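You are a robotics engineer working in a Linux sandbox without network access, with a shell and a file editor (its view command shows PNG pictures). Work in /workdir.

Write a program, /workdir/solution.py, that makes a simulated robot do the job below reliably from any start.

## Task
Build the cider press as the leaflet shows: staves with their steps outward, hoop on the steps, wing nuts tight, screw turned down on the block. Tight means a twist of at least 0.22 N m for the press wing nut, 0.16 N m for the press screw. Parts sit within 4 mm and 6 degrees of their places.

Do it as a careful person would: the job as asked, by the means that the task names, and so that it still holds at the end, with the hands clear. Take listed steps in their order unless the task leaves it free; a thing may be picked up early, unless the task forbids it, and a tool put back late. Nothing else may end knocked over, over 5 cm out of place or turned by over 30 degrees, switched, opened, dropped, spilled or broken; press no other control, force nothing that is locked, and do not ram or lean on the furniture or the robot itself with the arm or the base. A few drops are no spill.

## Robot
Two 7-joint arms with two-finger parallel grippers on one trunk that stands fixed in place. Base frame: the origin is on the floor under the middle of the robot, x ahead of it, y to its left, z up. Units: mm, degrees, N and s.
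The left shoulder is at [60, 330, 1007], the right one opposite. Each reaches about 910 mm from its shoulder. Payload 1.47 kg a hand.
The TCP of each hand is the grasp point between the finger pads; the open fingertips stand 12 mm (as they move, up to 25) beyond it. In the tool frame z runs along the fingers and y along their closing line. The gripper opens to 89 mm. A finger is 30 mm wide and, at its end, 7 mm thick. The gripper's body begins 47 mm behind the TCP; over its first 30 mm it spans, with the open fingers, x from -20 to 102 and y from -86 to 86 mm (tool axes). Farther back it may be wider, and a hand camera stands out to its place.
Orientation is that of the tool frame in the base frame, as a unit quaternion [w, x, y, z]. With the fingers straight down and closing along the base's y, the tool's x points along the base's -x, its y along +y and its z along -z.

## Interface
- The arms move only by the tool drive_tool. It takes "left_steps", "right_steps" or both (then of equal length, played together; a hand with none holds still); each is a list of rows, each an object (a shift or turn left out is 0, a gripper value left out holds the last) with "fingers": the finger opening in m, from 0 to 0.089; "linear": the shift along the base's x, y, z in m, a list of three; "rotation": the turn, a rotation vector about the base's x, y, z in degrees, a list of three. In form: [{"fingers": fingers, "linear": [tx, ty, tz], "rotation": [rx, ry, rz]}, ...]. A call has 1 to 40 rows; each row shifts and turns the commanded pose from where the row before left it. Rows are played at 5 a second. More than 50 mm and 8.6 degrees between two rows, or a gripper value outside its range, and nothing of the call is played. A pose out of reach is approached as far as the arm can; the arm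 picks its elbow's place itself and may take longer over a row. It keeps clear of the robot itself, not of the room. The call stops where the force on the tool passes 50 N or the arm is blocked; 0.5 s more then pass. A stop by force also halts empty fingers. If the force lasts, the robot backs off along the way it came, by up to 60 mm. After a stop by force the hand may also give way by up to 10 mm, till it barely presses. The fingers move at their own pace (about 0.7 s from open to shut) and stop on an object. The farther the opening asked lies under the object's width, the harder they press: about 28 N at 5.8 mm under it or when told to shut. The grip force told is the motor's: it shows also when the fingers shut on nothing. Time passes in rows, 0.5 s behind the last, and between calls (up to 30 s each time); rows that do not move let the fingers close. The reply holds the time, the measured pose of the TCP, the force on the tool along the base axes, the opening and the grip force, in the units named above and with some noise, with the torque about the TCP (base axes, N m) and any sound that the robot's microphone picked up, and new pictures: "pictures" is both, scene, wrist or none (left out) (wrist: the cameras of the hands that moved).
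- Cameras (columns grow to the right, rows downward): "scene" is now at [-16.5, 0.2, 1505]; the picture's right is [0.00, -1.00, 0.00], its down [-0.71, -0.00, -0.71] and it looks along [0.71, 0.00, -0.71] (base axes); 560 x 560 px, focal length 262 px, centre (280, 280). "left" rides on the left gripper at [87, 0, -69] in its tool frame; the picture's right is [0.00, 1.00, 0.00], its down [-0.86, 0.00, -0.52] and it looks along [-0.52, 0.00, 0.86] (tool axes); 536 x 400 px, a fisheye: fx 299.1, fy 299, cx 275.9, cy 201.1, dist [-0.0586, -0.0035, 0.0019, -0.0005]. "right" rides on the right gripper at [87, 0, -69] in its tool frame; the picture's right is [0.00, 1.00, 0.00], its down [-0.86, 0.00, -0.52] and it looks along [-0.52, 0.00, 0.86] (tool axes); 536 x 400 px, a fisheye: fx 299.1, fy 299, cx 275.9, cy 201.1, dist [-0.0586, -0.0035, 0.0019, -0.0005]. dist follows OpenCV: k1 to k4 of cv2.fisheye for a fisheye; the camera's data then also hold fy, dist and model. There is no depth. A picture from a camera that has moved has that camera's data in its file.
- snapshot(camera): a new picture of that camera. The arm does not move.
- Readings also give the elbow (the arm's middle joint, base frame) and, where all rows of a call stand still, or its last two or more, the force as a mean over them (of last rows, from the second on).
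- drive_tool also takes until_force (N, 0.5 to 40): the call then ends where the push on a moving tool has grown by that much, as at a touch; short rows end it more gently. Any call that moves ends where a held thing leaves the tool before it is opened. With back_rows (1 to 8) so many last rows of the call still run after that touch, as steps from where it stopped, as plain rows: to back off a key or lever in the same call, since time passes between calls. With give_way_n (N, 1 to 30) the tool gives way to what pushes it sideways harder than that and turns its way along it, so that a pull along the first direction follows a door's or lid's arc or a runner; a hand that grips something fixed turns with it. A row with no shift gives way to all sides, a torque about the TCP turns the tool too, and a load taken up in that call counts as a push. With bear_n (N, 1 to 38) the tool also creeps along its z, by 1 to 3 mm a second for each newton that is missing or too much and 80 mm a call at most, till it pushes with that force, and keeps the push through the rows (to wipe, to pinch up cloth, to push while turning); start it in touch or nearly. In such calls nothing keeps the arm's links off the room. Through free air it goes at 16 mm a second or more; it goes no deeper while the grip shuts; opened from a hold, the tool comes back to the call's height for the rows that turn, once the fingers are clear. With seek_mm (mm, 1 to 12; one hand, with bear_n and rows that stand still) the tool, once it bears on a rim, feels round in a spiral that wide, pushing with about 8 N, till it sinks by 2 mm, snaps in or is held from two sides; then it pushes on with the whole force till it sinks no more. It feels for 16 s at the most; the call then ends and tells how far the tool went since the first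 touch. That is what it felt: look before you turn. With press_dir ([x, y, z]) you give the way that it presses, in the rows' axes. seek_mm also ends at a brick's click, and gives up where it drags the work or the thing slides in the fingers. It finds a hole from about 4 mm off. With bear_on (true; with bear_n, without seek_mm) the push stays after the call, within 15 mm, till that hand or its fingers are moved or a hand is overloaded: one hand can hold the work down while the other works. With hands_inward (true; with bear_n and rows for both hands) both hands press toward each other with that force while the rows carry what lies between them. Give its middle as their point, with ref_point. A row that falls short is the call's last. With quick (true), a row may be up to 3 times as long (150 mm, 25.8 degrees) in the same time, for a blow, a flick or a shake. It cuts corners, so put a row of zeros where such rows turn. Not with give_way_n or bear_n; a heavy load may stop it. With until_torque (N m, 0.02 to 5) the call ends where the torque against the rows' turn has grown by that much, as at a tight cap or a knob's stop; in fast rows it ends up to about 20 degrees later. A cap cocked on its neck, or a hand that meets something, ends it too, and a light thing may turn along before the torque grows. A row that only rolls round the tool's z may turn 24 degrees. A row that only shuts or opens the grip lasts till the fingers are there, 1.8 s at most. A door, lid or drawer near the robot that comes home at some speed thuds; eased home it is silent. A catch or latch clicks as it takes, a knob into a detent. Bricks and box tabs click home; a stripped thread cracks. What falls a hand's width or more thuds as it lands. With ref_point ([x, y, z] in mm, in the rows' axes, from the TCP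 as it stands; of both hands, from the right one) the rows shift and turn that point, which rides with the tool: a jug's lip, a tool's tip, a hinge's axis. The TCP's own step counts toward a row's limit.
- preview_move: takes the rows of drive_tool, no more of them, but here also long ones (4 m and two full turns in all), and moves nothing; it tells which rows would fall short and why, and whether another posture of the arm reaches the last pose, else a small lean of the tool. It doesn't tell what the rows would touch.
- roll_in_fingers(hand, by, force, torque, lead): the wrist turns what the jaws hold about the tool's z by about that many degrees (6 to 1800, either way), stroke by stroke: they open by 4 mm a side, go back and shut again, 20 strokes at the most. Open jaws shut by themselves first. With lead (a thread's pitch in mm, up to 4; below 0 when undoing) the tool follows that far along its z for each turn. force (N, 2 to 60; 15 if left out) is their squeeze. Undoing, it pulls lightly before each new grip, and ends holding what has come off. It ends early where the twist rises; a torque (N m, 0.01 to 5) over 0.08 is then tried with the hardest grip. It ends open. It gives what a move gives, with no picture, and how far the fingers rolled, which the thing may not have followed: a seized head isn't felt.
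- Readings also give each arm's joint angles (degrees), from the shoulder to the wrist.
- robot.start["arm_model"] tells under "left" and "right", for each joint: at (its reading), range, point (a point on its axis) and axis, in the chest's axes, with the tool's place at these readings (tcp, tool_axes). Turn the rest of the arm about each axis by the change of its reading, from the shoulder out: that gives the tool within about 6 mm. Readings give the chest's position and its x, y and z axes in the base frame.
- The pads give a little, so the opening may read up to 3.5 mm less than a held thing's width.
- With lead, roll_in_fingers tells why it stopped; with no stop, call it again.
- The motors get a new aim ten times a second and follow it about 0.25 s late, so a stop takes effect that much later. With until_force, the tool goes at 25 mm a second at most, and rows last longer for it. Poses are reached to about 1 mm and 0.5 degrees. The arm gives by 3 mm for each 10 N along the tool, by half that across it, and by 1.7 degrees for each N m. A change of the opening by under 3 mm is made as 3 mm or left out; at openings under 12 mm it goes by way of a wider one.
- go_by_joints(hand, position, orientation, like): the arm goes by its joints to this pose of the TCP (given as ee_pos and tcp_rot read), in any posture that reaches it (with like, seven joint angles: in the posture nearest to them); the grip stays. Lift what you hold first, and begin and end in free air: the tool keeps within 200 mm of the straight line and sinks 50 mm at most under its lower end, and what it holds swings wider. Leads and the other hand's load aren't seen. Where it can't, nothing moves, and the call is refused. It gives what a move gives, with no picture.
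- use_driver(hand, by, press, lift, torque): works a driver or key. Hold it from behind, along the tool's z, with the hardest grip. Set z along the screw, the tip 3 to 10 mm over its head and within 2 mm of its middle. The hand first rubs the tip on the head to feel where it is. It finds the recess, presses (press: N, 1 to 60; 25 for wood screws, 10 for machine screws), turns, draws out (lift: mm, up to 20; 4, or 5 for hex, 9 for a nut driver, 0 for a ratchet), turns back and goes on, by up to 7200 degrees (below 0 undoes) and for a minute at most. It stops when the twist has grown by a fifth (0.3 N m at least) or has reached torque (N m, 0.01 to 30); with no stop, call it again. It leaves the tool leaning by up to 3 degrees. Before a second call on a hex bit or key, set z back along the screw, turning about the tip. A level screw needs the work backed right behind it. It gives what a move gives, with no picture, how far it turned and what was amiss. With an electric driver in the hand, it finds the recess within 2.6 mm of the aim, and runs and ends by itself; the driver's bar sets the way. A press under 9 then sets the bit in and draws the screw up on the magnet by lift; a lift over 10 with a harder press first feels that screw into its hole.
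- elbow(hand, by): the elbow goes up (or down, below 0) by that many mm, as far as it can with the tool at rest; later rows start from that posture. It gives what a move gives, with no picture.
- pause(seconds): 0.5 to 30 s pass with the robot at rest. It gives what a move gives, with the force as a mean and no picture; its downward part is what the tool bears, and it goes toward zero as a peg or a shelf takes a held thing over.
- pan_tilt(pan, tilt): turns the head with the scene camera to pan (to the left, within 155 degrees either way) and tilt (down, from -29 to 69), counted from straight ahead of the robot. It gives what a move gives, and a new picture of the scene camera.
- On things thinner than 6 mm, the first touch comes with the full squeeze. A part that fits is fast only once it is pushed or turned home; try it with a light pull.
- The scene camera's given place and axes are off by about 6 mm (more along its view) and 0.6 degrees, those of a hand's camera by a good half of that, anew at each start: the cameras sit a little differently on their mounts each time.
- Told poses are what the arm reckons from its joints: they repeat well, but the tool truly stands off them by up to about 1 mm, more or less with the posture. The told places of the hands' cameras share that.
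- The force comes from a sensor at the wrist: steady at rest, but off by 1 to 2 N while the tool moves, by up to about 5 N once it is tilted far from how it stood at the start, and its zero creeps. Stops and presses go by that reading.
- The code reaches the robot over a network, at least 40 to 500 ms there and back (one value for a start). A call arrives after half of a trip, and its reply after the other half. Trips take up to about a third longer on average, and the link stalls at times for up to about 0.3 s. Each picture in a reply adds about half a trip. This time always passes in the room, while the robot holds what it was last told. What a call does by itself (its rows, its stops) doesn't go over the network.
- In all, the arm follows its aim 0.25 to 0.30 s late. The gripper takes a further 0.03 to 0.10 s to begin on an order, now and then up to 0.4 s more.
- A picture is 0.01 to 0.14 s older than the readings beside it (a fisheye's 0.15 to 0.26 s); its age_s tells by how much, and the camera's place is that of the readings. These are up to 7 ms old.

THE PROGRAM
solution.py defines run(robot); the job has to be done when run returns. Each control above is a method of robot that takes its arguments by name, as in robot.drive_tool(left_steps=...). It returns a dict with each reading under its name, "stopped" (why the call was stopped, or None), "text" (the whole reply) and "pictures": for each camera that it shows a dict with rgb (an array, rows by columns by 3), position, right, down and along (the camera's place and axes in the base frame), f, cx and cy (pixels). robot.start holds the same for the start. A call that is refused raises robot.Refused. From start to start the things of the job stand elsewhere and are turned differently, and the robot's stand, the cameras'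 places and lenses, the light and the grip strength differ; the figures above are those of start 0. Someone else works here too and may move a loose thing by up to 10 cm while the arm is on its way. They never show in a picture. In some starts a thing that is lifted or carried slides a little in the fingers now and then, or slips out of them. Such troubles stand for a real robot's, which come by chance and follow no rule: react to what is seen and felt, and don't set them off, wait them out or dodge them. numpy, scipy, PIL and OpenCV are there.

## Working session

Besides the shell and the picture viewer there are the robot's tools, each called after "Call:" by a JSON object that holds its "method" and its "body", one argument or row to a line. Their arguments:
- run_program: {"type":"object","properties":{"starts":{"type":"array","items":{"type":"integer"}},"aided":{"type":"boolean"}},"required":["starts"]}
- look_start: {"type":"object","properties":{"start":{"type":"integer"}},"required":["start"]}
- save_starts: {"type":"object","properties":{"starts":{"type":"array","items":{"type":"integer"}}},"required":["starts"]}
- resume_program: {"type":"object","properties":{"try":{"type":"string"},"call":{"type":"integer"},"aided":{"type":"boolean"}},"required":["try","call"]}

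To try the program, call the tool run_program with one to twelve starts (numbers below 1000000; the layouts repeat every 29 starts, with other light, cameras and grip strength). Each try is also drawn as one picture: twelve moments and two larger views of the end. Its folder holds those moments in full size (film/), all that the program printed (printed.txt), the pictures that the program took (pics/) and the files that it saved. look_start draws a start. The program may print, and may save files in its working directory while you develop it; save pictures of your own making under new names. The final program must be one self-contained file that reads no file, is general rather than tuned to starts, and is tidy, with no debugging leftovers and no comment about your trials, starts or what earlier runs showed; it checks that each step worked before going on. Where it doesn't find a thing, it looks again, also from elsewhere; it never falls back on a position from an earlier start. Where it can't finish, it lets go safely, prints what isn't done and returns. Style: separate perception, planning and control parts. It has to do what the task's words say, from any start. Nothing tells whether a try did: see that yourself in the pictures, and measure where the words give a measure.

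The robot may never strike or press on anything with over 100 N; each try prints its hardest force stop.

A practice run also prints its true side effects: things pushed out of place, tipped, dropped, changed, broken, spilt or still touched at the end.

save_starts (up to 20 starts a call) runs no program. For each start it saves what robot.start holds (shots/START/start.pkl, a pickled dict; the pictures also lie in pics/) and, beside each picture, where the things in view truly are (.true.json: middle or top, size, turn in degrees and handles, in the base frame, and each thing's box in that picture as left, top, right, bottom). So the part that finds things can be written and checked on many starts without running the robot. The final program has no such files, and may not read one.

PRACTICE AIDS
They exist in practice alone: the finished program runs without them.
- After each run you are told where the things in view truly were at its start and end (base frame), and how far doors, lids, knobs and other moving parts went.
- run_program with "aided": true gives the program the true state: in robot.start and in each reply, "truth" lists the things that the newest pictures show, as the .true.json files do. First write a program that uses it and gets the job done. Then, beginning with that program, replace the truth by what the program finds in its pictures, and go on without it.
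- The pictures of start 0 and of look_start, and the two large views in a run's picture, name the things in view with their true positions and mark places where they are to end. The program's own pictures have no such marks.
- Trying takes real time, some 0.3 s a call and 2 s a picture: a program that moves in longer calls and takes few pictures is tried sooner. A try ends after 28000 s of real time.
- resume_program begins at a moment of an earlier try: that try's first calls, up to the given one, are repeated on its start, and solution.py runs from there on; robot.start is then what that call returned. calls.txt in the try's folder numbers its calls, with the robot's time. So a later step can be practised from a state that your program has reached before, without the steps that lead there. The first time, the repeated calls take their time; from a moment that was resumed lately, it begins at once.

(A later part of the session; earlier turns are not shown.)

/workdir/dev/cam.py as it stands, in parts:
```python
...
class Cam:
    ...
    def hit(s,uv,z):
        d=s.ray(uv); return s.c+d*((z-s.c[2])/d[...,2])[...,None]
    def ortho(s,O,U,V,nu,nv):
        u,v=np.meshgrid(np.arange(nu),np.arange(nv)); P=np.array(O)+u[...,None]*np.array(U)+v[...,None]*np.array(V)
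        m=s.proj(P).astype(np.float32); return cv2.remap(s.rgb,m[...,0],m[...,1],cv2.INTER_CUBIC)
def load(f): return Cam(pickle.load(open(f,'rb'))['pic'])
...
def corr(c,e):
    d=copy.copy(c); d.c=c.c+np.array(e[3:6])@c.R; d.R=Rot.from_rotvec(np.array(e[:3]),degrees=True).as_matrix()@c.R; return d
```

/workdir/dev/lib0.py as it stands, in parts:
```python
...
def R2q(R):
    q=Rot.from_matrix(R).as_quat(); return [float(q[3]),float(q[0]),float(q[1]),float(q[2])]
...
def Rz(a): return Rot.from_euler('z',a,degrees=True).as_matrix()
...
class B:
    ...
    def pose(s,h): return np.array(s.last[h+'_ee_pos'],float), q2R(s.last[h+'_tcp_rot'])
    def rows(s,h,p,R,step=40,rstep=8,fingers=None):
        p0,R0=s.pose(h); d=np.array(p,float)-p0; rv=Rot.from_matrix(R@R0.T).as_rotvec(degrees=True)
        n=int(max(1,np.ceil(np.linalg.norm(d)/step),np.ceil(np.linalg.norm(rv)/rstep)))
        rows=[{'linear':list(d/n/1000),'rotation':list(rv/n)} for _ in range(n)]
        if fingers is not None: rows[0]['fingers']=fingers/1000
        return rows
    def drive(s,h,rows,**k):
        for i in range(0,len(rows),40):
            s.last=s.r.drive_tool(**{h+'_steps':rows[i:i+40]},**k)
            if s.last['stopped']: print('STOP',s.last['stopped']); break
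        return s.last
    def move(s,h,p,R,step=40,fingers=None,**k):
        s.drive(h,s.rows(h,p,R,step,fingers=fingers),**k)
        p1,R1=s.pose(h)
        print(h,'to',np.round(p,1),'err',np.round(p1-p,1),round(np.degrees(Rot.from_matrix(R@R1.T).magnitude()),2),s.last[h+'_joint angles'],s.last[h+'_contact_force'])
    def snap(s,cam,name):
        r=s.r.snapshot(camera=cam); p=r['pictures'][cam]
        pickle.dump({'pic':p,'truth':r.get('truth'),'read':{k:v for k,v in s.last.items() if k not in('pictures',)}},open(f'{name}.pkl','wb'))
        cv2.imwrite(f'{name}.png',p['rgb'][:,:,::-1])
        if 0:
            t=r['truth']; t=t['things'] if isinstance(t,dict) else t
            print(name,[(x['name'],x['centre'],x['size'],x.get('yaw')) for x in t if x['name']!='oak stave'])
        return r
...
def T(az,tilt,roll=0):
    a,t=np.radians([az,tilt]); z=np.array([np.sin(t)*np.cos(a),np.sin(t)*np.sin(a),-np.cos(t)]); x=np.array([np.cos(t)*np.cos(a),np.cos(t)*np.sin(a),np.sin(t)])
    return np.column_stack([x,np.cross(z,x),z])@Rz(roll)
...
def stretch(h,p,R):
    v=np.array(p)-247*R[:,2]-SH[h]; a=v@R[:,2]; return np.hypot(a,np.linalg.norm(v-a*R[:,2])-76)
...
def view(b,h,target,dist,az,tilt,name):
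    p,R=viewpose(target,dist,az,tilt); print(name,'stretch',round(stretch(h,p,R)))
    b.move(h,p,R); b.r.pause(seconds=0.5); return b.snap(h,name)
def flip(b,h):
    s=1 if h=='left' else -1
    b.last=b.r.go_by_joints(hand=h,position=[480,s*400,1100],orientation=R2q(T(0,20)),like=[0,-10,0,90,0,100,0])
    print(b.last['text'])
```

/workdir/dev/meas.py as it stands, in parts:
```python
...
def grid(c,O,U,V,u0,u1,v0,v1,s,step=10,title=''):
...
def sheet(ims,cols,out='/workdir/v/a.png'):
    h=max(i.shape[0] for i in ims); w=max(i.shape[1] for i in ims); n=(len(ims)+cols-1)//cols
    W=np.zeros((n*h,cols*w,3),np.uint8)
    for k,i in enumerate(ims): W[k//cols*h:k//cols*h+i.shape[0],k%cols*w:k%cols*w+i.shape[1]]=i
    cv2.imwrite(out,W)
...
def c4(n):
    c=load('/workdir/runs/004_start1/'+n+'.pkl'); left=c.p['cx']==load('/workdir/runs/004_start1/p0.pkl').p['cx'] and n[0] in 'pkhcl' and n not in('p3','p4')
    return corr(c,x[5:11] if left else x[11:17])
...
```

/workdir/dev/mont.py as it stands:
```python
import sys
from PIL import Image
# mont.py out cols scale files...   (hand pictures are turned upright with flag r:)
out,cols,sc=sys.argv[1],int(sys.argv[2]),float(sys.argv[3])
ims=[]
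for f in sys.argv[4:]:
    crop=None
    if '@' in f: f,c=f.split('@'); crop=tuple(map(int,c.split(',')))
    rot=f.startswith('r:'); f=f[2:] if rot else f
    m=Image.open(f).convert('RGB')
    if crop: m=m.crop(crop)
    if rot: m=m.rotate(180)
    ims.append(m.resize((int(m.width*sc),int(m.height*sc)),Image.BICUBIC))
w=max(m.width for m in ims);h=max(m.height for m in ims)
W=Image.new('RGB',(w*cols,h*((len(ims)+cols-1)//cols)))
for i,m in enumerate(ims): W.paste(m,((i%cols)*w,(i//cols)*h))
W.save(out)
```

View /workdir/v/a.png

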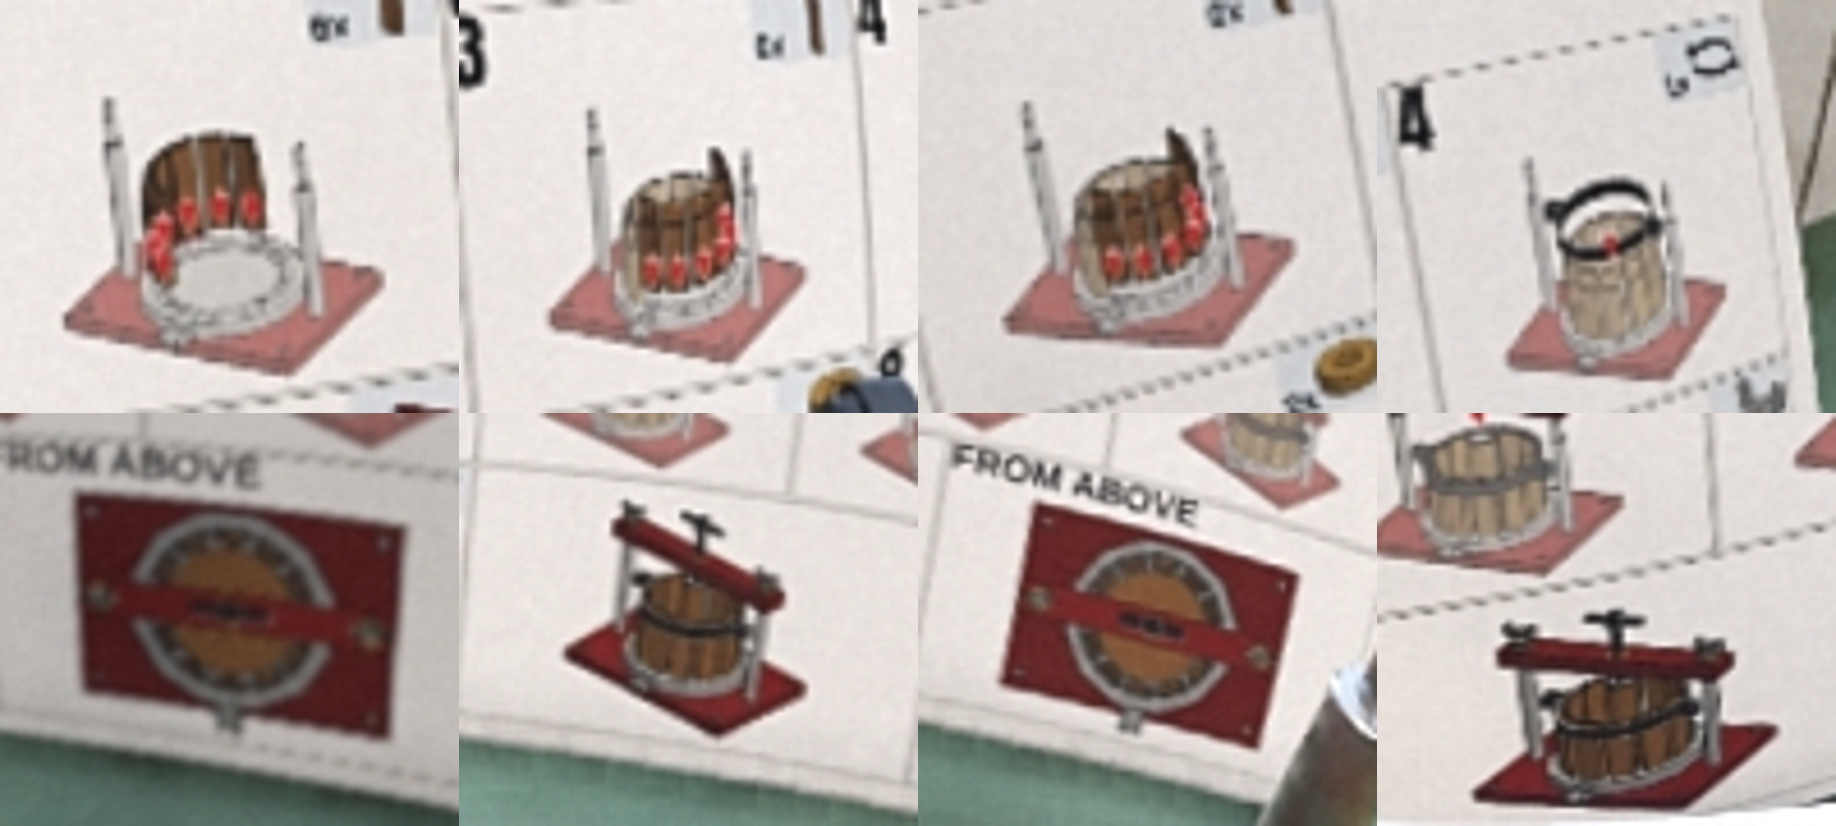

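```bash
cd /workdir; head -12 runs/004_start1/calls.txt; ls -l --time-style=full-iso runs/004_start1/{s0.pkl,n1.pkl}
cat > dev/kin.py <<'EOF'
import numpy as np, pickle
from scipy.spatial.transform import Rotation as Rot
exec(open('/workdir/dev/lib0.py').read())
ST=pickle.load(open('/workdir/shots/0/start.pkl','rb'))
def rodr(a,t):
    K=np.array([[0,-a[2],a[1]],[a[2],0,-a[0]],[-a[1],a[0],0]]); return np.eye(3)+np.sin(t)*K+(1-np.cos(t))*K@K
class Kin:
    def __init__(s,h):
        m=ST['arm_model'][h]; s.at=np.array(m['at']); s.rng=np.array(m['range']); s.pt=np.array(m['point'])+[0,0,1007]; s.ax=np.array(m['axis']); s.ax/=np.linalg.norm(s.ax,axis=1)[:,None]
        s.tcp=np.array(m['tcp'])+[0,0,1007]; s.R0=np.array(m['tool_axes']).T
    def fk(s,q):
        R=np.eye(3);t=np.zeros(3);P=[];A=[]
        for i in range(7):
            P.append(R@s.pt[i]+t);A.append(R@s.ax[i]); r=rodr(s.ax[i],np.radians(q[i]-s.at[i])); t=t+R@(s.pt[i]-r@s.pt[i]); R=R@r
        return R@s.tcp+t,R@s.R0,np.array(P),np.array(A)
    def ik(s,p,R,q,w=None):
        q=np.array(q,float)
        for it in range(80):
            p1,R1,P,A=s.fk(q); e=np.r_[(p-p1)/300,Rot.from_matrix(R@R1.T).as_rotvec()]
            if np.linalg.norm(e)<1e-4: return q
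            J=np.vstack([np.cross(A,p1-P).T/300,A.T]); d=J.T@np.linalg.solve(J@J.T+1e-4*np.eye(6),e); d*=min(1,.3/abs(d).max())
            q=np.clip(q+np.degrees(d),s.rng[:,0]+3,s.rng[:,1]-3)
        return None
K={h:Kin(h) for h in('left','right')}
def allik(h,p,R,n=60):
    rs=np.random.RandomState(0); out=[]
    for i in range(n):
        q=K[h].ik(np.array(p,float),R,rs.uniform([-60,0,-90,30,-150,-60,-170],[90,80,90,120,150,150,170]))
        if q is not None: out.append(q)
    return out
EOF
cat > /tmp/t.py <<'EOF'
exec(open('/workdir/dev/kin.py').read())
np.set_printoptions(suppress=True,linewidth=150)
print(K['left'].fk([24.6, 65.9, -10.5, 58.9, 9.7, -32.0, 1.6])[:2],T(-15,88))
for name,p,R in [('pick180',[545,290,875],T(180,30)),('pick180',[545,235,875],T(170,30)),('pick180',[545,235,875],T(200,30)),('place0',[840,10,895],T(0,35))]:
    print(name,stretch('left',p,R))
    S=allik('left',p,R); S.sort(key=lambda q:q[6])
    for q in S[::max(1,len(S)//8)]: print('  ',q.round(),K['left'].fk(q)[2][3].round())
for cx in (735,780):
  for phi in (30,60,90,120,150,180):
    p=np.array([cx+66*np.cos(np.radians(phi)),66*np.sin(np.radians(phi)),890]); print(cx,phi,[(t,round(stretch('left',p,T(phi-90,t)))) for t in (0,10,20,30,40,50,60)])
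  print([(t,round(stretch('left',[cx+66,0,900],T(0,t)))) for t in (20,30,35,40,50)])
EOF
python3 /tmp/t.py
```

```text
1 3.2 s go_by_joints
2 6.6 s go_by_joints
3 6.7 s snapshot
4 10.4 s drive_tool
5 12.8 s drive_tool
6 13.9 s pause
7 14.0 s snapshot
8 15.9 s drive_tool
9 17.0 s pause
10 17.1 s snapshot
11 18.6 s drive_tool
12 20.6 s drive_tool
-rw-r--r-- 1 agent agent 645765 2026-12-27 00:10:13.962405588 +0000 runs/004_start1/n1.pkl
-rw-r--r-- 1 agent agent 943111 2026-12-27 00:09:35.124139292 +0000 runs/004_start1/s0.pkl
(array([ 880.50228369,   60.35622208, 1019.29227841]), array([[ 0.03233573, -0.25459634,  0.96650667],
       [-0.00761684, -0.96704705, -0.25448386],
       [ 0.99944804,  0.00086721, -0.03320939]])) [[ 0.03371033 -0.25881905  0.96533741]
 [-0.00903265 -0.96592583 -0.25866138]
 [ 0.99939083  0.         -0.0348995 ]]
pick180 556.9847849547042
   [  -7.   34.   14.   85.   -4.   92. -172.] [ 267.  342. 1220.]
   [ -16.   36.   27.   85.  -11.   92. -167.] [ 270.  367. 1215.]
   [ -30.   43.   48.   84.  -22.   95. -159.] [ 276.  410. 1196.]
   [ -42.   85.  100.   79.  -65.  124. -134.] [ 310.  487. 1044.]
   [  43.  100. -121.   78.   86.  142.  139.] [304. 161. 984.]
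   [  45.   97. -116.   78.   82.  139.  139.] [301. 155. 996.]
   [ 42.  48. -57.  83.  32. 100. 162.] [ 265.  203. 1181.]
   [ 41.  46. -53.  83.  29.  98. 163.] [ 265.  210. 1187.]
pick180 564.7534784113473
   [ -11.   39.   31.   82.  -14.   94. -168.] [ 281.  346. 1206.]
   [ -18.   42.   41.   81.  -20.   96. -164.] [ 286.  366. 1197.]
   [ -23.   46.   49.   81.  -25.   98. -161.] [ 291.  383. 1187.]
   [ -32.   59.   70.   79.  -41.  106. -151.] [ 307.  425. 1143.]
   [ -34.   77.   91.   77.  -59.  119. -141.] [ 325.  448. 1076.]
   [  49.   99. -120.   75.   86.  141.  137.] [286. 137. 987.]
   [  52.   94. -113.   75.   79.  135.  137.] [ 279.  128. 1008.]
   [  41.  109. -139.   75.  104.  153.  138.] [302. 167. 948.]
   [-128.  -56.  114.   80.   38.  104.  155.] [ 254.  159. 1154.]
   [-132.  -49.  124.   80.   31.  100.  159.] [ 254.  180. 1175.]
   [ 46.  47. -52.  81.  28.  99. 161.] [ 255.  190. 1183.]
   [ 44.  46. -48.  81.  26.  98. 163.] [ 255.  196. 1188.]
pick180 547.9032068481006
   [  35.   39.  -41.   86.   32.   95. -172.] [ 256.  234. 1209.]
   [  20.   34.  -20.   87.   21.   90. -165.] [ 257.  276. 1223.]
   [   3.   32.    3.   88.   11.   88. -158.] [ 260.  317. 1227.]
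   [ -14.   34.   25.   88.    1.   87. -150.] [ 264.  359. 1222.]
   [ -29.   41.   46.   88.  -11.   88. -141.] [ 271.  404. 1204.]
   [ -36.   48.   59.   87.  -20.   90. -135.] [ 276.  433. 1183.]
   [ -44.   85.   99.   83.  -58.  113. -112.] [ 307.  493. 1041.]
   [  43.  103. -125.   81.  104.  151.  166.] [302. 161. 970.]
   [  38.  110. -136.   83.  118.  159.  171.] [311. 183. 943.]
place0 651.0096326343337
735 30 [(0, 726), (10, 691), (20, 659), (30, 630), (40, 606), (50, 587), (60, 573)]
735 60 [(0, 695), (10, 651), (20, 610), (30, 574), (40, 544), (50, 523), (60, 511)]
735 90 [(0, 662), (10, 621), (20, 582), (30, 547), (40, 519), (50, 497), (60, 484)]
735 120 [(0, 635), (10, 609), (20, 584), (30, 563), (40, 545), (50, 531), (60, 522)]
735 150 [(0, 623), (10, 621), (20, 619), (30, 619), (40, 621), (50, 624), (60, 628)]
735 180 [(0, 630), (10, 652), (20, 674), (30, 697), (40, 718), (50, 738), (60, 756)]
[(20, 670), (30, 636), (35, 621), (40, 608), (50, 586)]
780 30 [(0, 767), (10, 733), (20, 701), (30, 673), (40, 649), (50, 630), (60, 617)]
780 60 [(0, 736), (10, 693), (20, 652), (30, 616), (40, 587), (50, 565), (60, 553)]
780 90 [(0, 703), (10, 662), (20, 623), (30, 588), (40, 559), (50, 538), (60, 525)]
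780 120 [(0, 676), (10, 649), (20, 624), (30, 601), (40, 583), (50, 568), (60, 558)]
780 150 [(0, 663), (10, 659), (20, 657), (30, 656), (40, 656), (50, 658), (60, 661)]
780 180 [(0, 669), (10, 690), (20, 711), (30, 732), (40, 753), (50, 772), (60, 789)]
[(20, 710), (30, 676), (35, 661), (40, 648), (50, 626)]
```

```bash
cd /workdir; cat > /tmp/t.py <<'EOF'
import sys; sys.path.insert(0,'/workdir/dev')
from cam import *
def templ(yaw):
    y,x=np.mgrid[-95:96,-95:96].astype(float); X,Y=-y,-x; t=np.zeros_like(x)
    r=np.hypot(X,Y); t[r<92]=1
    for j in range(12):
        a=np.radians(yaw+30*j); u=X*np.cos(a)+Y*np.sin(a); v=-X*np.sin(a)+Y*np.cos(a); t[(abs(u-70)<7.5)&(abs(v)<14.5)]=0
    return cv2.GaussianBlur(t.astype(np.float32),(0,0),2)
for st in range(20):
    d=pickle.load(open(f'shots/{st}/start.pkl','rb')); c=Cam(d['pictures']['scene'])
    im=c.ortho([1000,300,780],[0,-1,0],[-1,0,0],600,500)[...,1].astype(np.float32)
    best=max((cv2.minMaxLoc(cv2.matchTemplate(im,templ(a),cv2.TM_CCOEFF_NORMED))[1::2]+(a,)) for a in range(-14,16))
    # offset from the crossbeam's bush
    t=[t for t in json.load(open(f'shots/{st}/pics/000_scene.true.json'))['things'] if t['name']=='crossbeam'][0]['centre']
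    b=c.ortho([t[0]+30,t[1]+30,766],[0,-1,0],[-1,0,0],61,61).astype(np.float32); s=cv2.GaussianBlur(b[...,1]-b[...,2],(0,0),8); y,x=np.unravel_index(s.argmax(),s.shape)
    print(st,round(best[0],2),'x',1000-95-best[1][1]+(y-30),'y',300-95-best[1][0]+(x-30),'yaw',best[2],'cam off',30-y,30-x)
EOF
python3 /tmp/t.py
```

```text
0 0.9 x 745 y 10 yaw 0 cam off -1 -7
1 0.88 x 746 y 10 yaw 0 cam off 16 -6
2 0.91 x 746 y 12 yaw 1 cam off 6 7
3 0.87 x 745 y 10 yaw 0 cam off 16 -4
4 0.92 x 743 y 12 yaw 0 cam off 3 2
5 0.84 x 743 y 9 yaw 0 cam off 30 5
6 0.87 x 746 y 10 yaw 0 cam off -2 -7
7 0.91 x 743 y 8 yaw -1 cam off -9 -2
8 0.91 x 746 y 10 yaw 0 cam off -2 0
9 0.89 x 741 y 11 yaw 0 cam off 4 -3
10 0.88 x 749 y 10 yaw 0 cam off 16 16
11 0.92 x 747 y 9 yaw 0 cam off 14 15
12 0.91 x 742 y 8 yaw -1 cam off -2 4
13 0.89 x 746 y 9 yaw 0 cam off 1 1
14 0.92 x 737 y 11 yaw 1 cam off 24 -11
15 0.91 x 743 y 11 yaw 0 cam off -9 0
16 0.86 x 738 y 11 yaw 0 cam off 30 8
17 0.93 x 744 y 11 yaw 0 cam off -4 5
18 0.9 x 746 y 11 yaw 0 cam off 9 -4
19 0.93 x 743 y 10 yaw 0 cam off -4 1
```

```bash
cd /workdir; cat >> dev/lib0.py <<'EOF'
np.set_printoptions(suppress=True,linewidth=160,precision=2)
def dirv(a): return np.array([np.cos(np.radians(a)),np.sin(np.radians(a)),0])
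Z=np.array([0,0,1.])
def tip(w):
    y=w/2-9; return 59.1+np.sqrt(55**2-y*y)+61-150
def show(b,h,tag,p=None,R=None):
    L=b.last; p1,R1=b.pose(h)
    print(tag,'t',L['time'],'p',p1 if p is None else p1-p,'r' ,'' if R is None else Rot.from_matrix(R1@R.T).as_rotvec(degrees=True),'F',L[h+'_contact_force'],'M',L[h+'_wrist_torque'],'w',L[h+'_grip_width'],L[h+'_grasp_force'],L['stopped'] or '')
    extra=[l for l in L['text'].split('\n') if not l.startswith(('left','right','time','chest','head'))]
    if extra: print('   ',extra)
def wait(b,s=.5): b.last=b.r.pause(seconds=s)
def grip(b,h,w): b.drive(h,[{'fingers':w/1000}])
def rel(b,h,d,n=1,rot=(0,0,0),**k): b.drive(h,[{'linear':list(np.array(d,float)/n/1000),'rotation':list(np.array(rot,float)/n)} for _ in range(n)],**k)
def settle(b,h,p,R,n=2):
    for i in range(n):
        b.drive(h,b.rows(h,p,R)+[{}]); show(b,h,'  settle',p,R)
EOF
cat > dev/e3.py <<'EOF'
def run(robot):
    b=B(robot); flip(b,'left'); flip(b,'right'); h='left'
    yaw=-2; R=T(90+yaw,20); top=np.array([549,250,866.])+3.5*dirv(yaw)
    p=top-13*Z-tip(7)*R[:,2]
    b.move(h,p+70*Z,R,fingers=22); show(b,h,'moved',p+70*Z,R); print(b.last[h+'_tcp_rot'])
    for i in range(3): wait(b); show(b,h,'pause',p+70*Z,R)
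    for i in range(3): rel(b,h,[0,0,0]); show(b,h,'zero',p+70*Z,R)
    for i in range(3): rel(b,h,[.3,0,0]); show(b,h,'+.3x',p+70*Z,R)
    rel(b,h,[0,0,0],rot=[0,0,.2]); show(b,h,'+.2deg',p+70*Z,R)
    settle(b,h,p+70*Z,R); b.snap(h,'a0')
    b.move(h,p,R,step=20,until_force=5); show(b,h,'down',p,R); b.snap(h,'a1')
    grip(b,h,0); show(b,h,'shut',p,R); b.snap(h,'a2')
    rel(b,h,[0,0,40],4); show(b,h,'up',p,R)
    rel(b,h,[0,0,110],4); show(b,h,'up',p,R); b.snap(h,'a3')
    b.move(h,[560,150,1030],T(0,20)); wait(b); b.snap(h,'a4')
    view(b,'right',[560,130,1000],260,80,90,'g0')
    b.move(h,[560,150,1030],T(80,20)); wait(b); b.snap('right','g1')
    b.move('right',[480,-400,1100],T(0,20))
    R=T(0,20); top=np.array([745,9.8+66.5,900.]); p=top-13*Z-tip(7)*R[:,2]
    b.move(h,[700,60,1040],R); b.move(h,p+[-45,-16,60],R); b.move(h,p+5*Z,R); settle(b,h,p+5*Z,R); b.snap(h,'a5')
    rel(b,h,[0,0,-35],18,until_force=4); show(b,h,'insert',p,R); wait(b); show(b,h,'insert',p,R); b.snap(h,'a6')
EOF
cat dev/lib0.py dev/e3.py > solution.py
```

```text
(no output)
```

Call:
{"method": "run_program", "body": {
  "starts": [1]
}}

```text
start 1: the program ran to its end; ended at 58 s after 42 calls; force stops 0; side effects: cider stave is still touched; picture: runs/005_start1/film.png
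truly, at the start (base frame, mm): oak stave middle [551.0, 302.0, 806.0], turned -92.0 degrees; oak stave middle [597.0, 301.0, 806.0], turned -92.0 degrees; oak stave middle [643.0, 299.0, 806.0], turned -92.0 degrees; oak stave middle [549.0, 250.0, 806.0], turned -92.0 degrees; oak stave middle [595.0, 249.0, 806.0], turned -92.0 degrees; oak stave middle [641.0, 247.0, 806.0], turned -92.0 degrees; oak stave middle [599.0, -189.0, 806.0], turned -113.0 degrees; oak stave middle [642.0, -208.0, 806.0], turned -113.0 degrees; oak stave middle [684.0, -226.0, 806.0], turned -113.0 degrees; oak stave middle [579.0, -237.0, 806.0], turned -113.0 degrees; oak stave middle [621.0, -255.0, 806.0], turned -113.0 degrees; oak stave middle [663.0, -274.0, 806.0], turned -113.0 degrees; basket hoop middle [793.0, 288.0, 751.0], turned -92.0 degrees; pressing block middle [803.0, -237.0, 805.0], turned -86.0 degrees; crossbeam middle [558.0, 33.0, 753.0], turned -101.0 degrees; brass collar middle [582.0, 400.0, 744.0], turned -59.0 degrees
truly, at the end (base frame, mm): oak stave middle [551.0, 302.0, 806.0], turned -92.0 degrees; oak stave middle [597.0, 301.0, 806.0], turned -92.0 degrees; oak stave middle [643.0, 299.0, 806.0], turned -92.0 degrees; oak stave middle [745.0, 80.0, 820.0], turned 180.0 degrees; oak stave middle [595.0, 249.0, 806.0], turned -92.0 degrees; oak stave middle [641.0, 247.0, 806.0], turned -92.0 degrees; oak stave middle [599.0, -189.0, 806.0], turned -113.0 degrees; oak stave middle [642.0, -208.0, 806.0], turned -113.0 degrees; oak stave middle [684.0, -226.0, 806.0], turned -113.0 degrees; oak stave middle [579.0, -237.0, 806.0], turned -113.0 degrees; oak stave middle [621.0, -255.0, 806.0], turned -113.0 degrees; oak stave middle [663.0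, -274.0, 806.0], turned -113.0 degrees; basket hoop middle [793.0, 288.0, 751.0], turned -92.0 degrees; pressing block middle [803.0, -237.0, 805.0], turned -86.0 degrees; crossbeam middle [558.0, 33.0, 753.0], turned -101.0 degrees; brass collar middle [582.0, 400.0, 744.0], turned -59.0 degrees
] F [-0.3, 0.6, -0.5] M [-0.08, -0.06, -0.05] w 21.6 0.0 
  settle t 20.9 p [0.3  0.01 0.07] r [0.11 0.08 0.12] F [-0.3, 0.6, -0.6] M [-0.06, -0.07, -0.06] w 21.6 0.0 
left to [552.2 241.4 876.3] err [-0.1  0.2 -0.2] 0.39 [-99.8, -37.9, 108.6, 113.9, 19.0, 57.3, 88.9] [-0.3, 1.2, -0.6]
down t 24.5 p [-0.1   0.21 -0.23] r [-0.13 -0.26 -0.27] F [-0.3, 1.2, -0.6] M [-0.14, -0.07, -0.04] w 21.6 0.0 
shut t 25.9 p [-0.2   0.41 -0.43] r [-0.13 -0.26 -0.27] F [-0.3, 0.9, -0.3] M [-0.14, -0.08, -0.04] w 7.9 27.8 
up t 27.4 p [-0.9   0.61 39.57] r [-0.13 -0.26 -0.27] F [-0.3, 0.8, -1.0] M [-0.1, -0.07, -0.05] w 7.9 28.0 
up t 29.0 p [ -0.4    0.01 150.27] r [-0.13 -0.26 -0.27] F [-0.7, 0.9, -0.8] M [-0.12, -0.12, -0.07] w 7.9 28.1 
left to [ 560  150 1030] err [-0.7  0.7 -0.6] 0.3 [-45.6, -8.9, 64.8, 117.2, 2.0, 47.6, 19.1] [0.2, -0.2, 0.0]
g0 stretch 366
right to [ 533.3  -21.2 1047.4] err [ 0.2  1.  -1.3] 0.29 [119.8, -90.7, -87.7, 134.2, -19.1, 6.3, -70.0] [0.3, -0.1, -1.8]
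left to [ 560  150 1030] err [-0.2  0.8  0.4] 0.46 [-16.4, 23.8, 56.7, 86.9, -36.6, 91.2, 122.9] [-0.6, 1.0, -0.2]
right to [ 480 -400 1100] err [-0.2 -0.2  0.3] 0.27 [28.2, -30.9, -30.6, 125.8, -16.6, 61.9, 4.1] [0.2, 1.1, 0.1]
left to [ 700   60 1040] err [0.4 0.3 0.1] 0.23 [-10.6, 46.2, 65.4, 66.0, -55.5, 76.5, 47.1] [0.2, -0.3, -0.1]
left to [691.5  60.3 970.3] err [0.4 0.3 0.4] 0.26 [-15.2, 46.5, 63.3, 78.6, -57.0, 66.4, 52.6] [0.5, 0.1, 0.2]
left to [736.5  76.3 915.3] err [-0.6  0.1  0.9] 0.24 [-11.5, 55.2, 59.0, 70.9, -61.5, 64.1, 49.9] [0.0, 0.0, 0.2]
  settle t 51.5 p [ 0.59 -0.8  -0.73] r [-0.04  0.19  0.23] F [0.2, -0.2, 0.0] M [0.04, 0.03, -0.01] w 7.9 27.7 
  settle t 52.5 p [-0.31  0.3  -0.13] r [ 0.04 -0.28 -0.23] F [0.2, -0.3, -0.1] M [0.06, 0.02, 0.01] w 7.9 28.2 
STOP stopped in row 15 (left hand): the force on the tool changed by as much as was asked; the commanded pose now lies on the row's line, as far along as the tool got
insert t 56.3 p [ -0.21   0.2  -20.03] r [ 0.04 -0.28 -0.23] F [0.4, -0.4, 0.4] M [0.02, -0.01, 0.01] w 7.9 27.5 stopped in row 15 (left hand): the force on the tool changed by as much as was asked; the commanded pose now lies on the row's line, as far along as the tool got
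    ["stopped in row 15 (left hand): the force on the tool changed by as much as was asked; the commanded pose now lies on the row's line, as far along as the tool got"]
insert t 57.4 p [ -0.11   0.2  -20.03] r [ 0.04 -0.28 -0.23] F [0.4, -0.2, 0.3] M [0.03, 0.03, 0.0] w 7.9 27.7
```

```bash
cd /workdir; R=runs/005_start1; sed -n '39,56p' $R/printed.txt; python3 dev/mont.py v/a.png 4 .9 $R/{a0,a1,a2,a3,a4,g0,g1,a5}.png
```

```text
chest axes: [[1.0, 0.0, 0.0], [0.0, 1.0, 0.0], [0.0, 0.0, 1.0]]
head pan, tilt: [3.9, 42.4]
left to [552.2 241.4 946.3] err [-0.2  0.2 -0.2] 0.35 [-96.3, -33.1, 102.3, 108.0, 13.6, 67.1, 90.3] [-0.2, 1.1, -0.5]
moved t 9.6 p [-0.2   0.21 -0.23] r [-0.13  0.14  0.3 ] F [-0.2, 1.1, -0.5] M [-0.15, -0.04, -0.05] w 21.6 0.0 
[-0.121, 0.707, 0.686, 0.123]
pause t 10.7 p [-0.4   0.01  0.07] r [-0.29  0.01  0.11] F [-0.4, 0.9, -0.4] M [-0.12, -0.09, -0.05] w 21.6 0.0 
pause t 11.8 p [-0.4   0.01  0.07] r [-0.21  0.09  0.12] F [-0.4, 0.8, -0.4] M [-0.11, -0.09, -0.06] w 21.6 0.1 
pause t 13.0 p [-0.4   0.01  0.17] r [-0.21  0.09  0.12] F [-0.4, 0.8, -0.4] M [-0.1, -0.09, -0.06] w 21.6 0.2 
zero t 13.8 p [-0.4   0.01  0.07] r [-0.21  0.09  0.12] F [-0.5, 0.9, -0.4] M [-0.12, -0.1, -0.06] w 21.6 0.0 
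zero t 14.7 p [-0.4   0.01  0.07] r [-0.37  0.09  0.12] F [-0.5, 0.8, -0.4] M [-0.11, -0.1, -0.06] w 21.6 0.0 
zero t 15.5 p [-0.4   0.01  0.07] r [-0.37  0.09  0.12] F [-0.4, 0.8, -0.6] M [-0.1, -0.08, -0.06] w 21.6 0.0 
+.3x t 16.3 p [-0.4   0.01  0.07] r [-0.21  0.09  0.12] F [-0.4, 0.8, -0.4] M [-0.12, -0.08, -0.06] w 21.6 0.1 
+.3x t 17.2 p [0.4  0.01 0.07] r [-0.21  0.09  0.12] F [-0.5, 0.8, -0.4] M [-0.11, -0.1, -0.06] w 21.6 0.0 
+.3x t 18.0 p [0.3  0.11 0.07] r [-0.37  0.09  0.12] F [-0.6, 0.7, -0.3] M [-0.11, -0.11, -0.07] w 21.6 0.0 
+.2deg t 18.8 p [0.3  0.11 0.07] r [-0.37  0.09  0.12] F [-0.6, 0.7, -0.3] M [-0.11, -0.1, -0.06] w 21.6 0.1 
  settle t 19.8 p [ 0.3  -0.09  0.07] r [0.3  0.08 0.12] F [-0.3, 0.6, -0.5] M [-0.08, -0.06, -0.05] w 21.6 0.0 
  settle t 20.9 p [0.3  0.01 0.07] r [0.11 0.08 0.12] F [-0.3, 0.6, -0.6] M [-0.06, -0.07, -0.06] w 21.6 0.0 
left to [552.2 241.4 876.3] err [-0.1  0.2 -0.2] 0.39 [-99.8, -37.9, 108.6, 113.9, 19.0, 57.3, 88.9] [-0.3, 1.2, -0.6]
```

View /workdir/v/a.png

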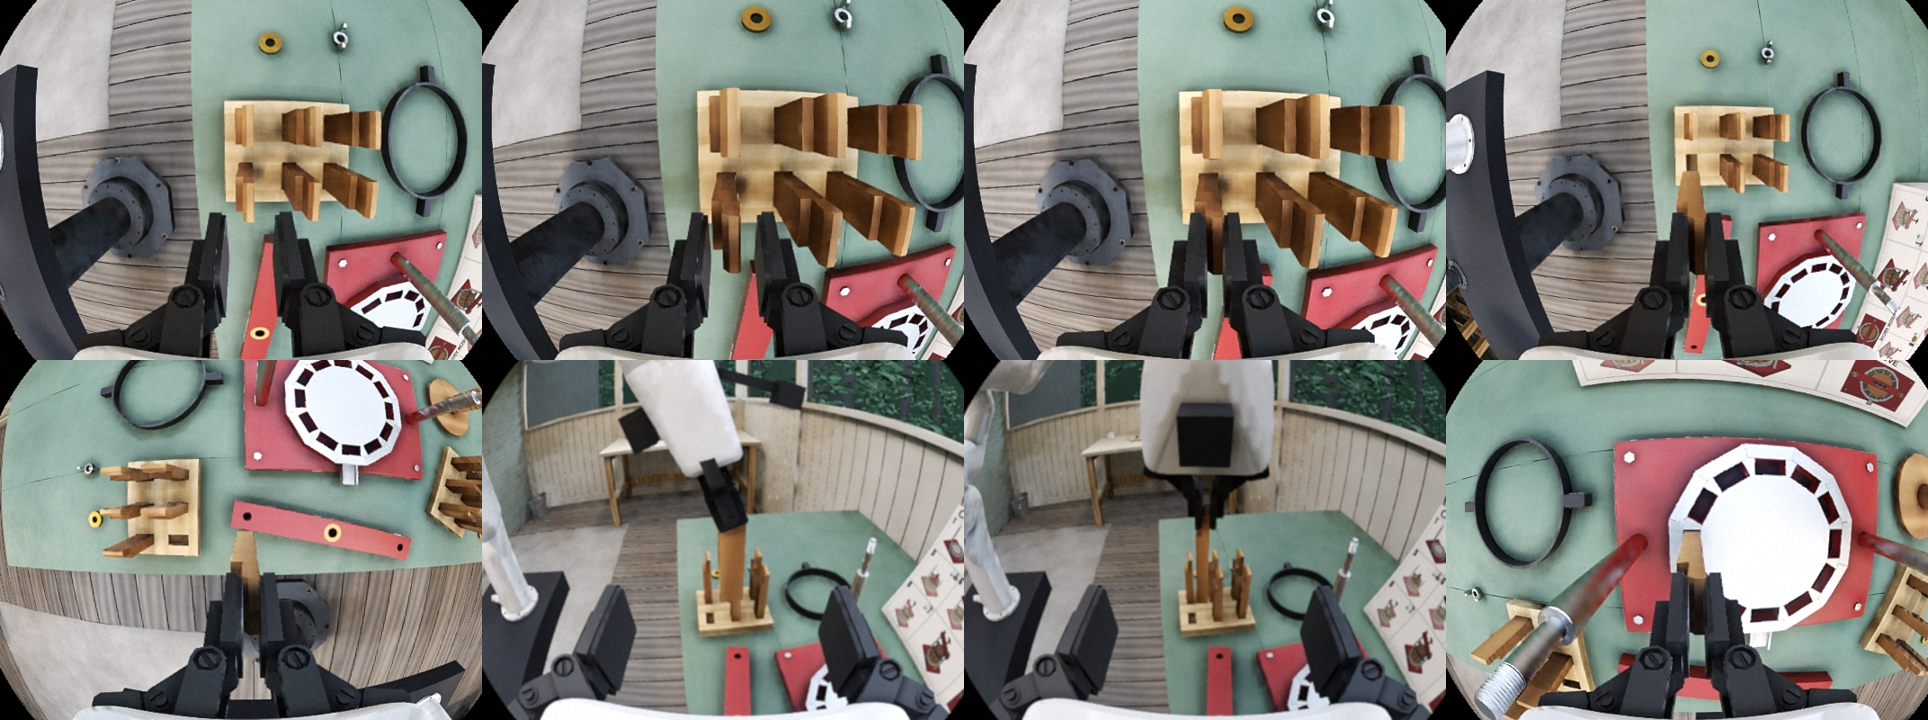

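```bash
cd /workdir; cat > /tmp/t.py <<'EOF'
exec(open('/workdir/dev/meas.py').read())
from scipy.spatial.transform import Rotation as Rot
def q2R(q): return Rot.from_quat([q[1],q[2],q[3],q[0]]).as_matrix()
ims=[]
for n,k in (('g0',0),('g1',1)):
    d=pickle.load(open(f'runs/005_start1/{n}.pkl','rb')); c=corr(Cam(d['pic']),x[11:17]); p=np.array(d['read']['left_ee_pos']); R=q2R(d['read']['left_tcp_rot'])
    print(n,(c.c-p)@R)
    ims.append(grid(c,p,R[:,k],-R[:,2],-110,110,-140,150,3.2,title=n))
sheet(ims,2)
EOF
python3 /tmp/t.py
```

```text
g0 [  -0.60268107  240.6368233  -108.98656478]
g1 [-193.95845099    3.38020238 -179.74867234]
```

View /workdir/v/a.png

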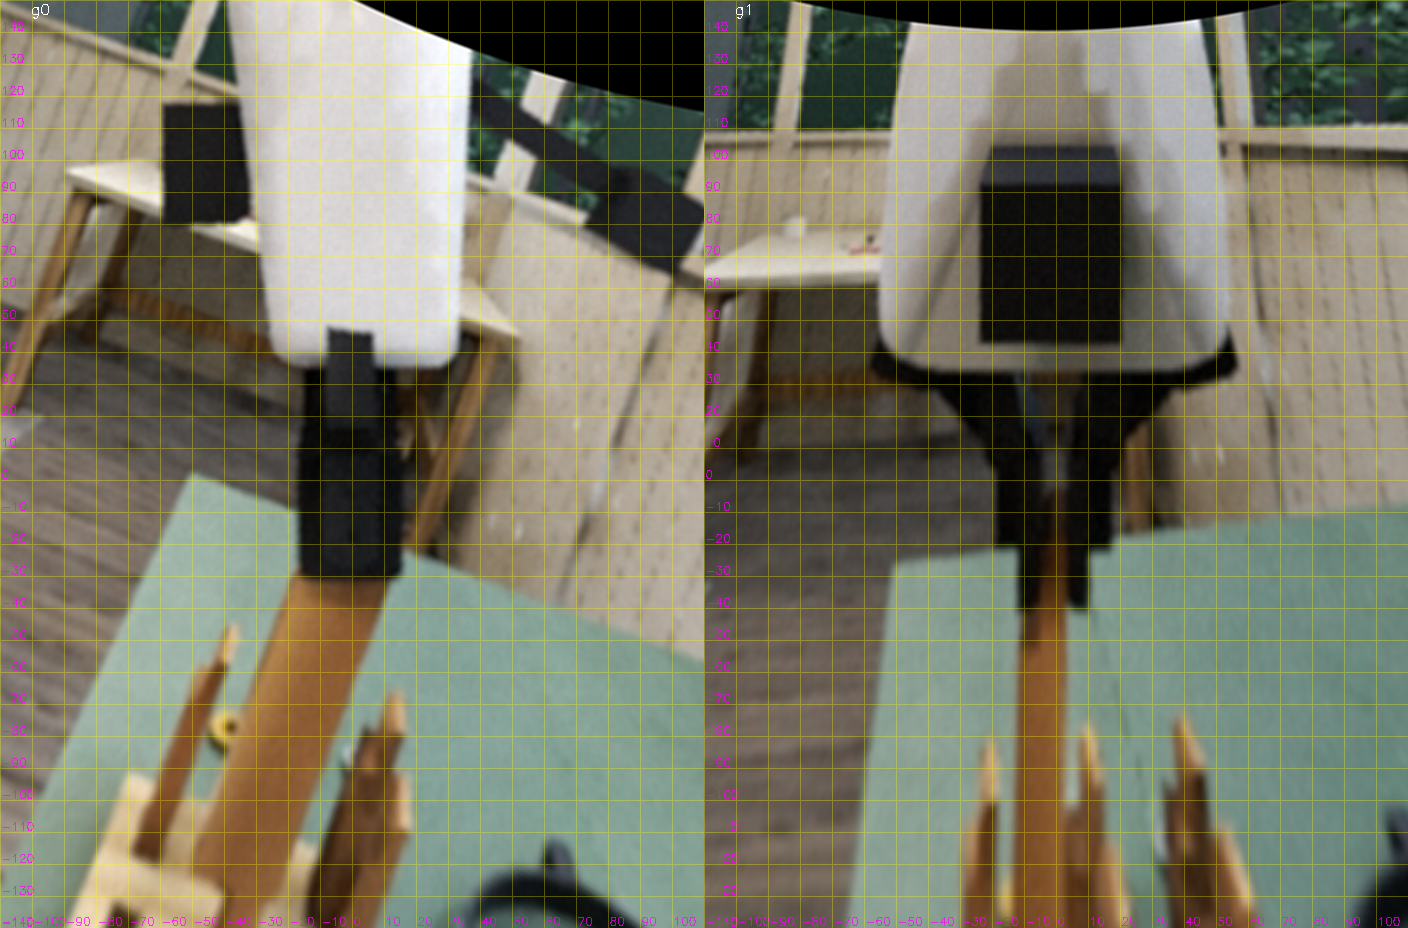

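```bash
cd /workdir
cat > dev/lib1.py <<'EOF'
exec_marker=None
class Arm:
    def __init__(s,b,h):
        s.b=b;s.h=h;s.sync()
    def sync(s): s.p,s.R=s.b.pose(s.h)
    def pose(s): return s.b.pose(s.h)
    def path(s,way,step=40,rstep=8,fingers=None,rest=0,**k):
        rows=[];poses=[(s.p,s.R)]
        for p,R in way:
            p=np.array(p,float);p0,R0=poses[-1]; d=p-p0; rv=Rot.from_matrix(R@R0.T).as_rotvec(degrees=True)
            n=int(max(1,np.ceil(np.linalg.norm(d)/step-1e-6),np.ceil(np.linalg.norm(rv)/rstep-1e-6)))
            for i in range(1,n+1):
                rows.append({'linear':list(d/n/1000),'rotation':list(rv/n)}); poses.append((p0+d*i/n,Rot.from_rotvec(rv*i/n,degrees=True).as_matrix()@R0))
        for i in range(rest): rows.append({}); poses.append(poses[-1])
        if fingers is not None: rows[0]['fingers']=fingers/1000
        for i in range(0,len(rows),40):
            s.b.last=s.b.r.drive_tool(**{s.h+'_steps':rows[i:i+40]},**k)
            if s.b.last['stopped']:
                import re
                m=re.search(r'row (\d+)',s.b.last['stopped'])
                if m:
                    j=i+int(m.group(1)); (p0,R0),(p1,R1)=poses[j-1],poses[j]; d=p1-p0; pm,Rm=s.pose()
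                    if np.linalg.norm(d)>1e-3 and np.allclose(R0,R1): s.p=p0+d*((pm-p0)@d)/(d@d); s.R=R0
                    else: s.sync()
                else: s.sync()
                return False
        s.p,s.R=poses[-1]
        if 'bear_n' in k: s.p=s.pose()[0]
        return True
    def go(s,p,R=None,**k): return s.path([(p,s.R if R is None else R)],**k)
    def by(s,d,**k): return s.go(s.p+np.array(d,float),**k)
    def grip(s,w): s.b.last=s.b.r.drive_tool(**{s.h+'_steps':[{'fingers':w/1000}]})
    def swing(s,p,R,like=(0,10,0,100,0,50,0)):
        s.b.last=s.b.r.go_by_joints(hand=s.h,position=list(map(float,p)),orientation=R2q(R),like=list(like)); s.p,s.R=np.array(p,float),R
    def show(s,tag,p=None,R=None): show(s.b,s.h,tag,s.p if p is None else p,s.R if R is None else R); 
    def at(s,tag): show(s.b,s.h,tag,None,s.R); print('     q',s.b.last[s.h+'_joint angles'])
def tcp_for(tipc,R,w): return np.array(tipc,float)-tip(w)*R[:,2]
EOF
cat > /tmp/t.py <<'EOF'
exec(open('/workdir/dev/meas.py').read())
def px(i,j,x,y): return np.array([(x-643.2*j)/1.2-.1,(y-480*i)/1.2-.1])
print('collar R',c4('n0').hit(px(1,2,1507,827),748),'nut L',c4('c0').hit(px(0,0,348,179),750))
EOF
python3 /tmp/t.py
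cat > dev/e4.py <<'EOF'
def run(robot):
    b=B(robot); flip(b,'left'); flip(b,'right'); L=Arm(b,'left'); Rr=Arm(b,'right'); C=np.array([745,9.8,0])
    # block
    A=Rr; R=T(20,35); g=tcp_for(np.array([803,-237.5,850])+4*dirv(20),R,35)
    A.go(g+80*Z,R,fingers=60); A.go(g,step=20,until_force=5); A.grip(0); A.at('block grip'); A.by([0,0,150]); A.at('lift'); b.snap('right','b0')
    d=g-[803,-237.5,740]; A.path([([690,-130,1030],R),([690,0,1030],R),(C+d+905*Z,R)]); b.snap('right','b1'); A.go(C+d+790*Z,step=20); A.by([0,0,-15],step=3,until_force=4); A.at('block down')
    A.grip(60); A.by([-30,0,110]); A.go([520,-380,1050],T(0,20))
    # beam
    A=L; R=T(-101,52); c=np.array([558,33,753.5]); g=tcp_for(c+10*dirv(-101),R,36)
    A.swing(g+[0,40,240],R,like=(0,30,0,90,-60,-30,0)); A.at('over beam'); A.go(g+100*Z,fingers=60); b.snap('left','m0'); A.go(g,step=20,until_force=5); A.at('at beam'); A.grip(0); A.at('beam grip')
    A.by([0,0,30],step=10,rest=2); A.at('lift'); b.snap('left','m1'); A.by([0,0,225])
    Q=Rz(11); R=Q@R; d=Q@(g-[558,33,740]); print(stretch('left',C+d+985*Z,R))
    A.go(C+d+990*Z,R,step=25); A.go(C+d+983*Z,rest=1); A.show('hover'); A.at('hover'); b.snap('left','m2')
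    view(b,'right',[745,10,980],300,10,90,'m3'); Rr.sync()
    A.by([0,0,-60],step=3,until_force=5); A.at('beam down'); b.snap('right','m4')
EOF
cat dev/lib0.py dev/lib1.py dev/e4.py > solution.py
```

```text
collar R [ 555.91710305 -346.56720679  748.        ] nut L [666.89403691 408.75501415 750.        ]
```

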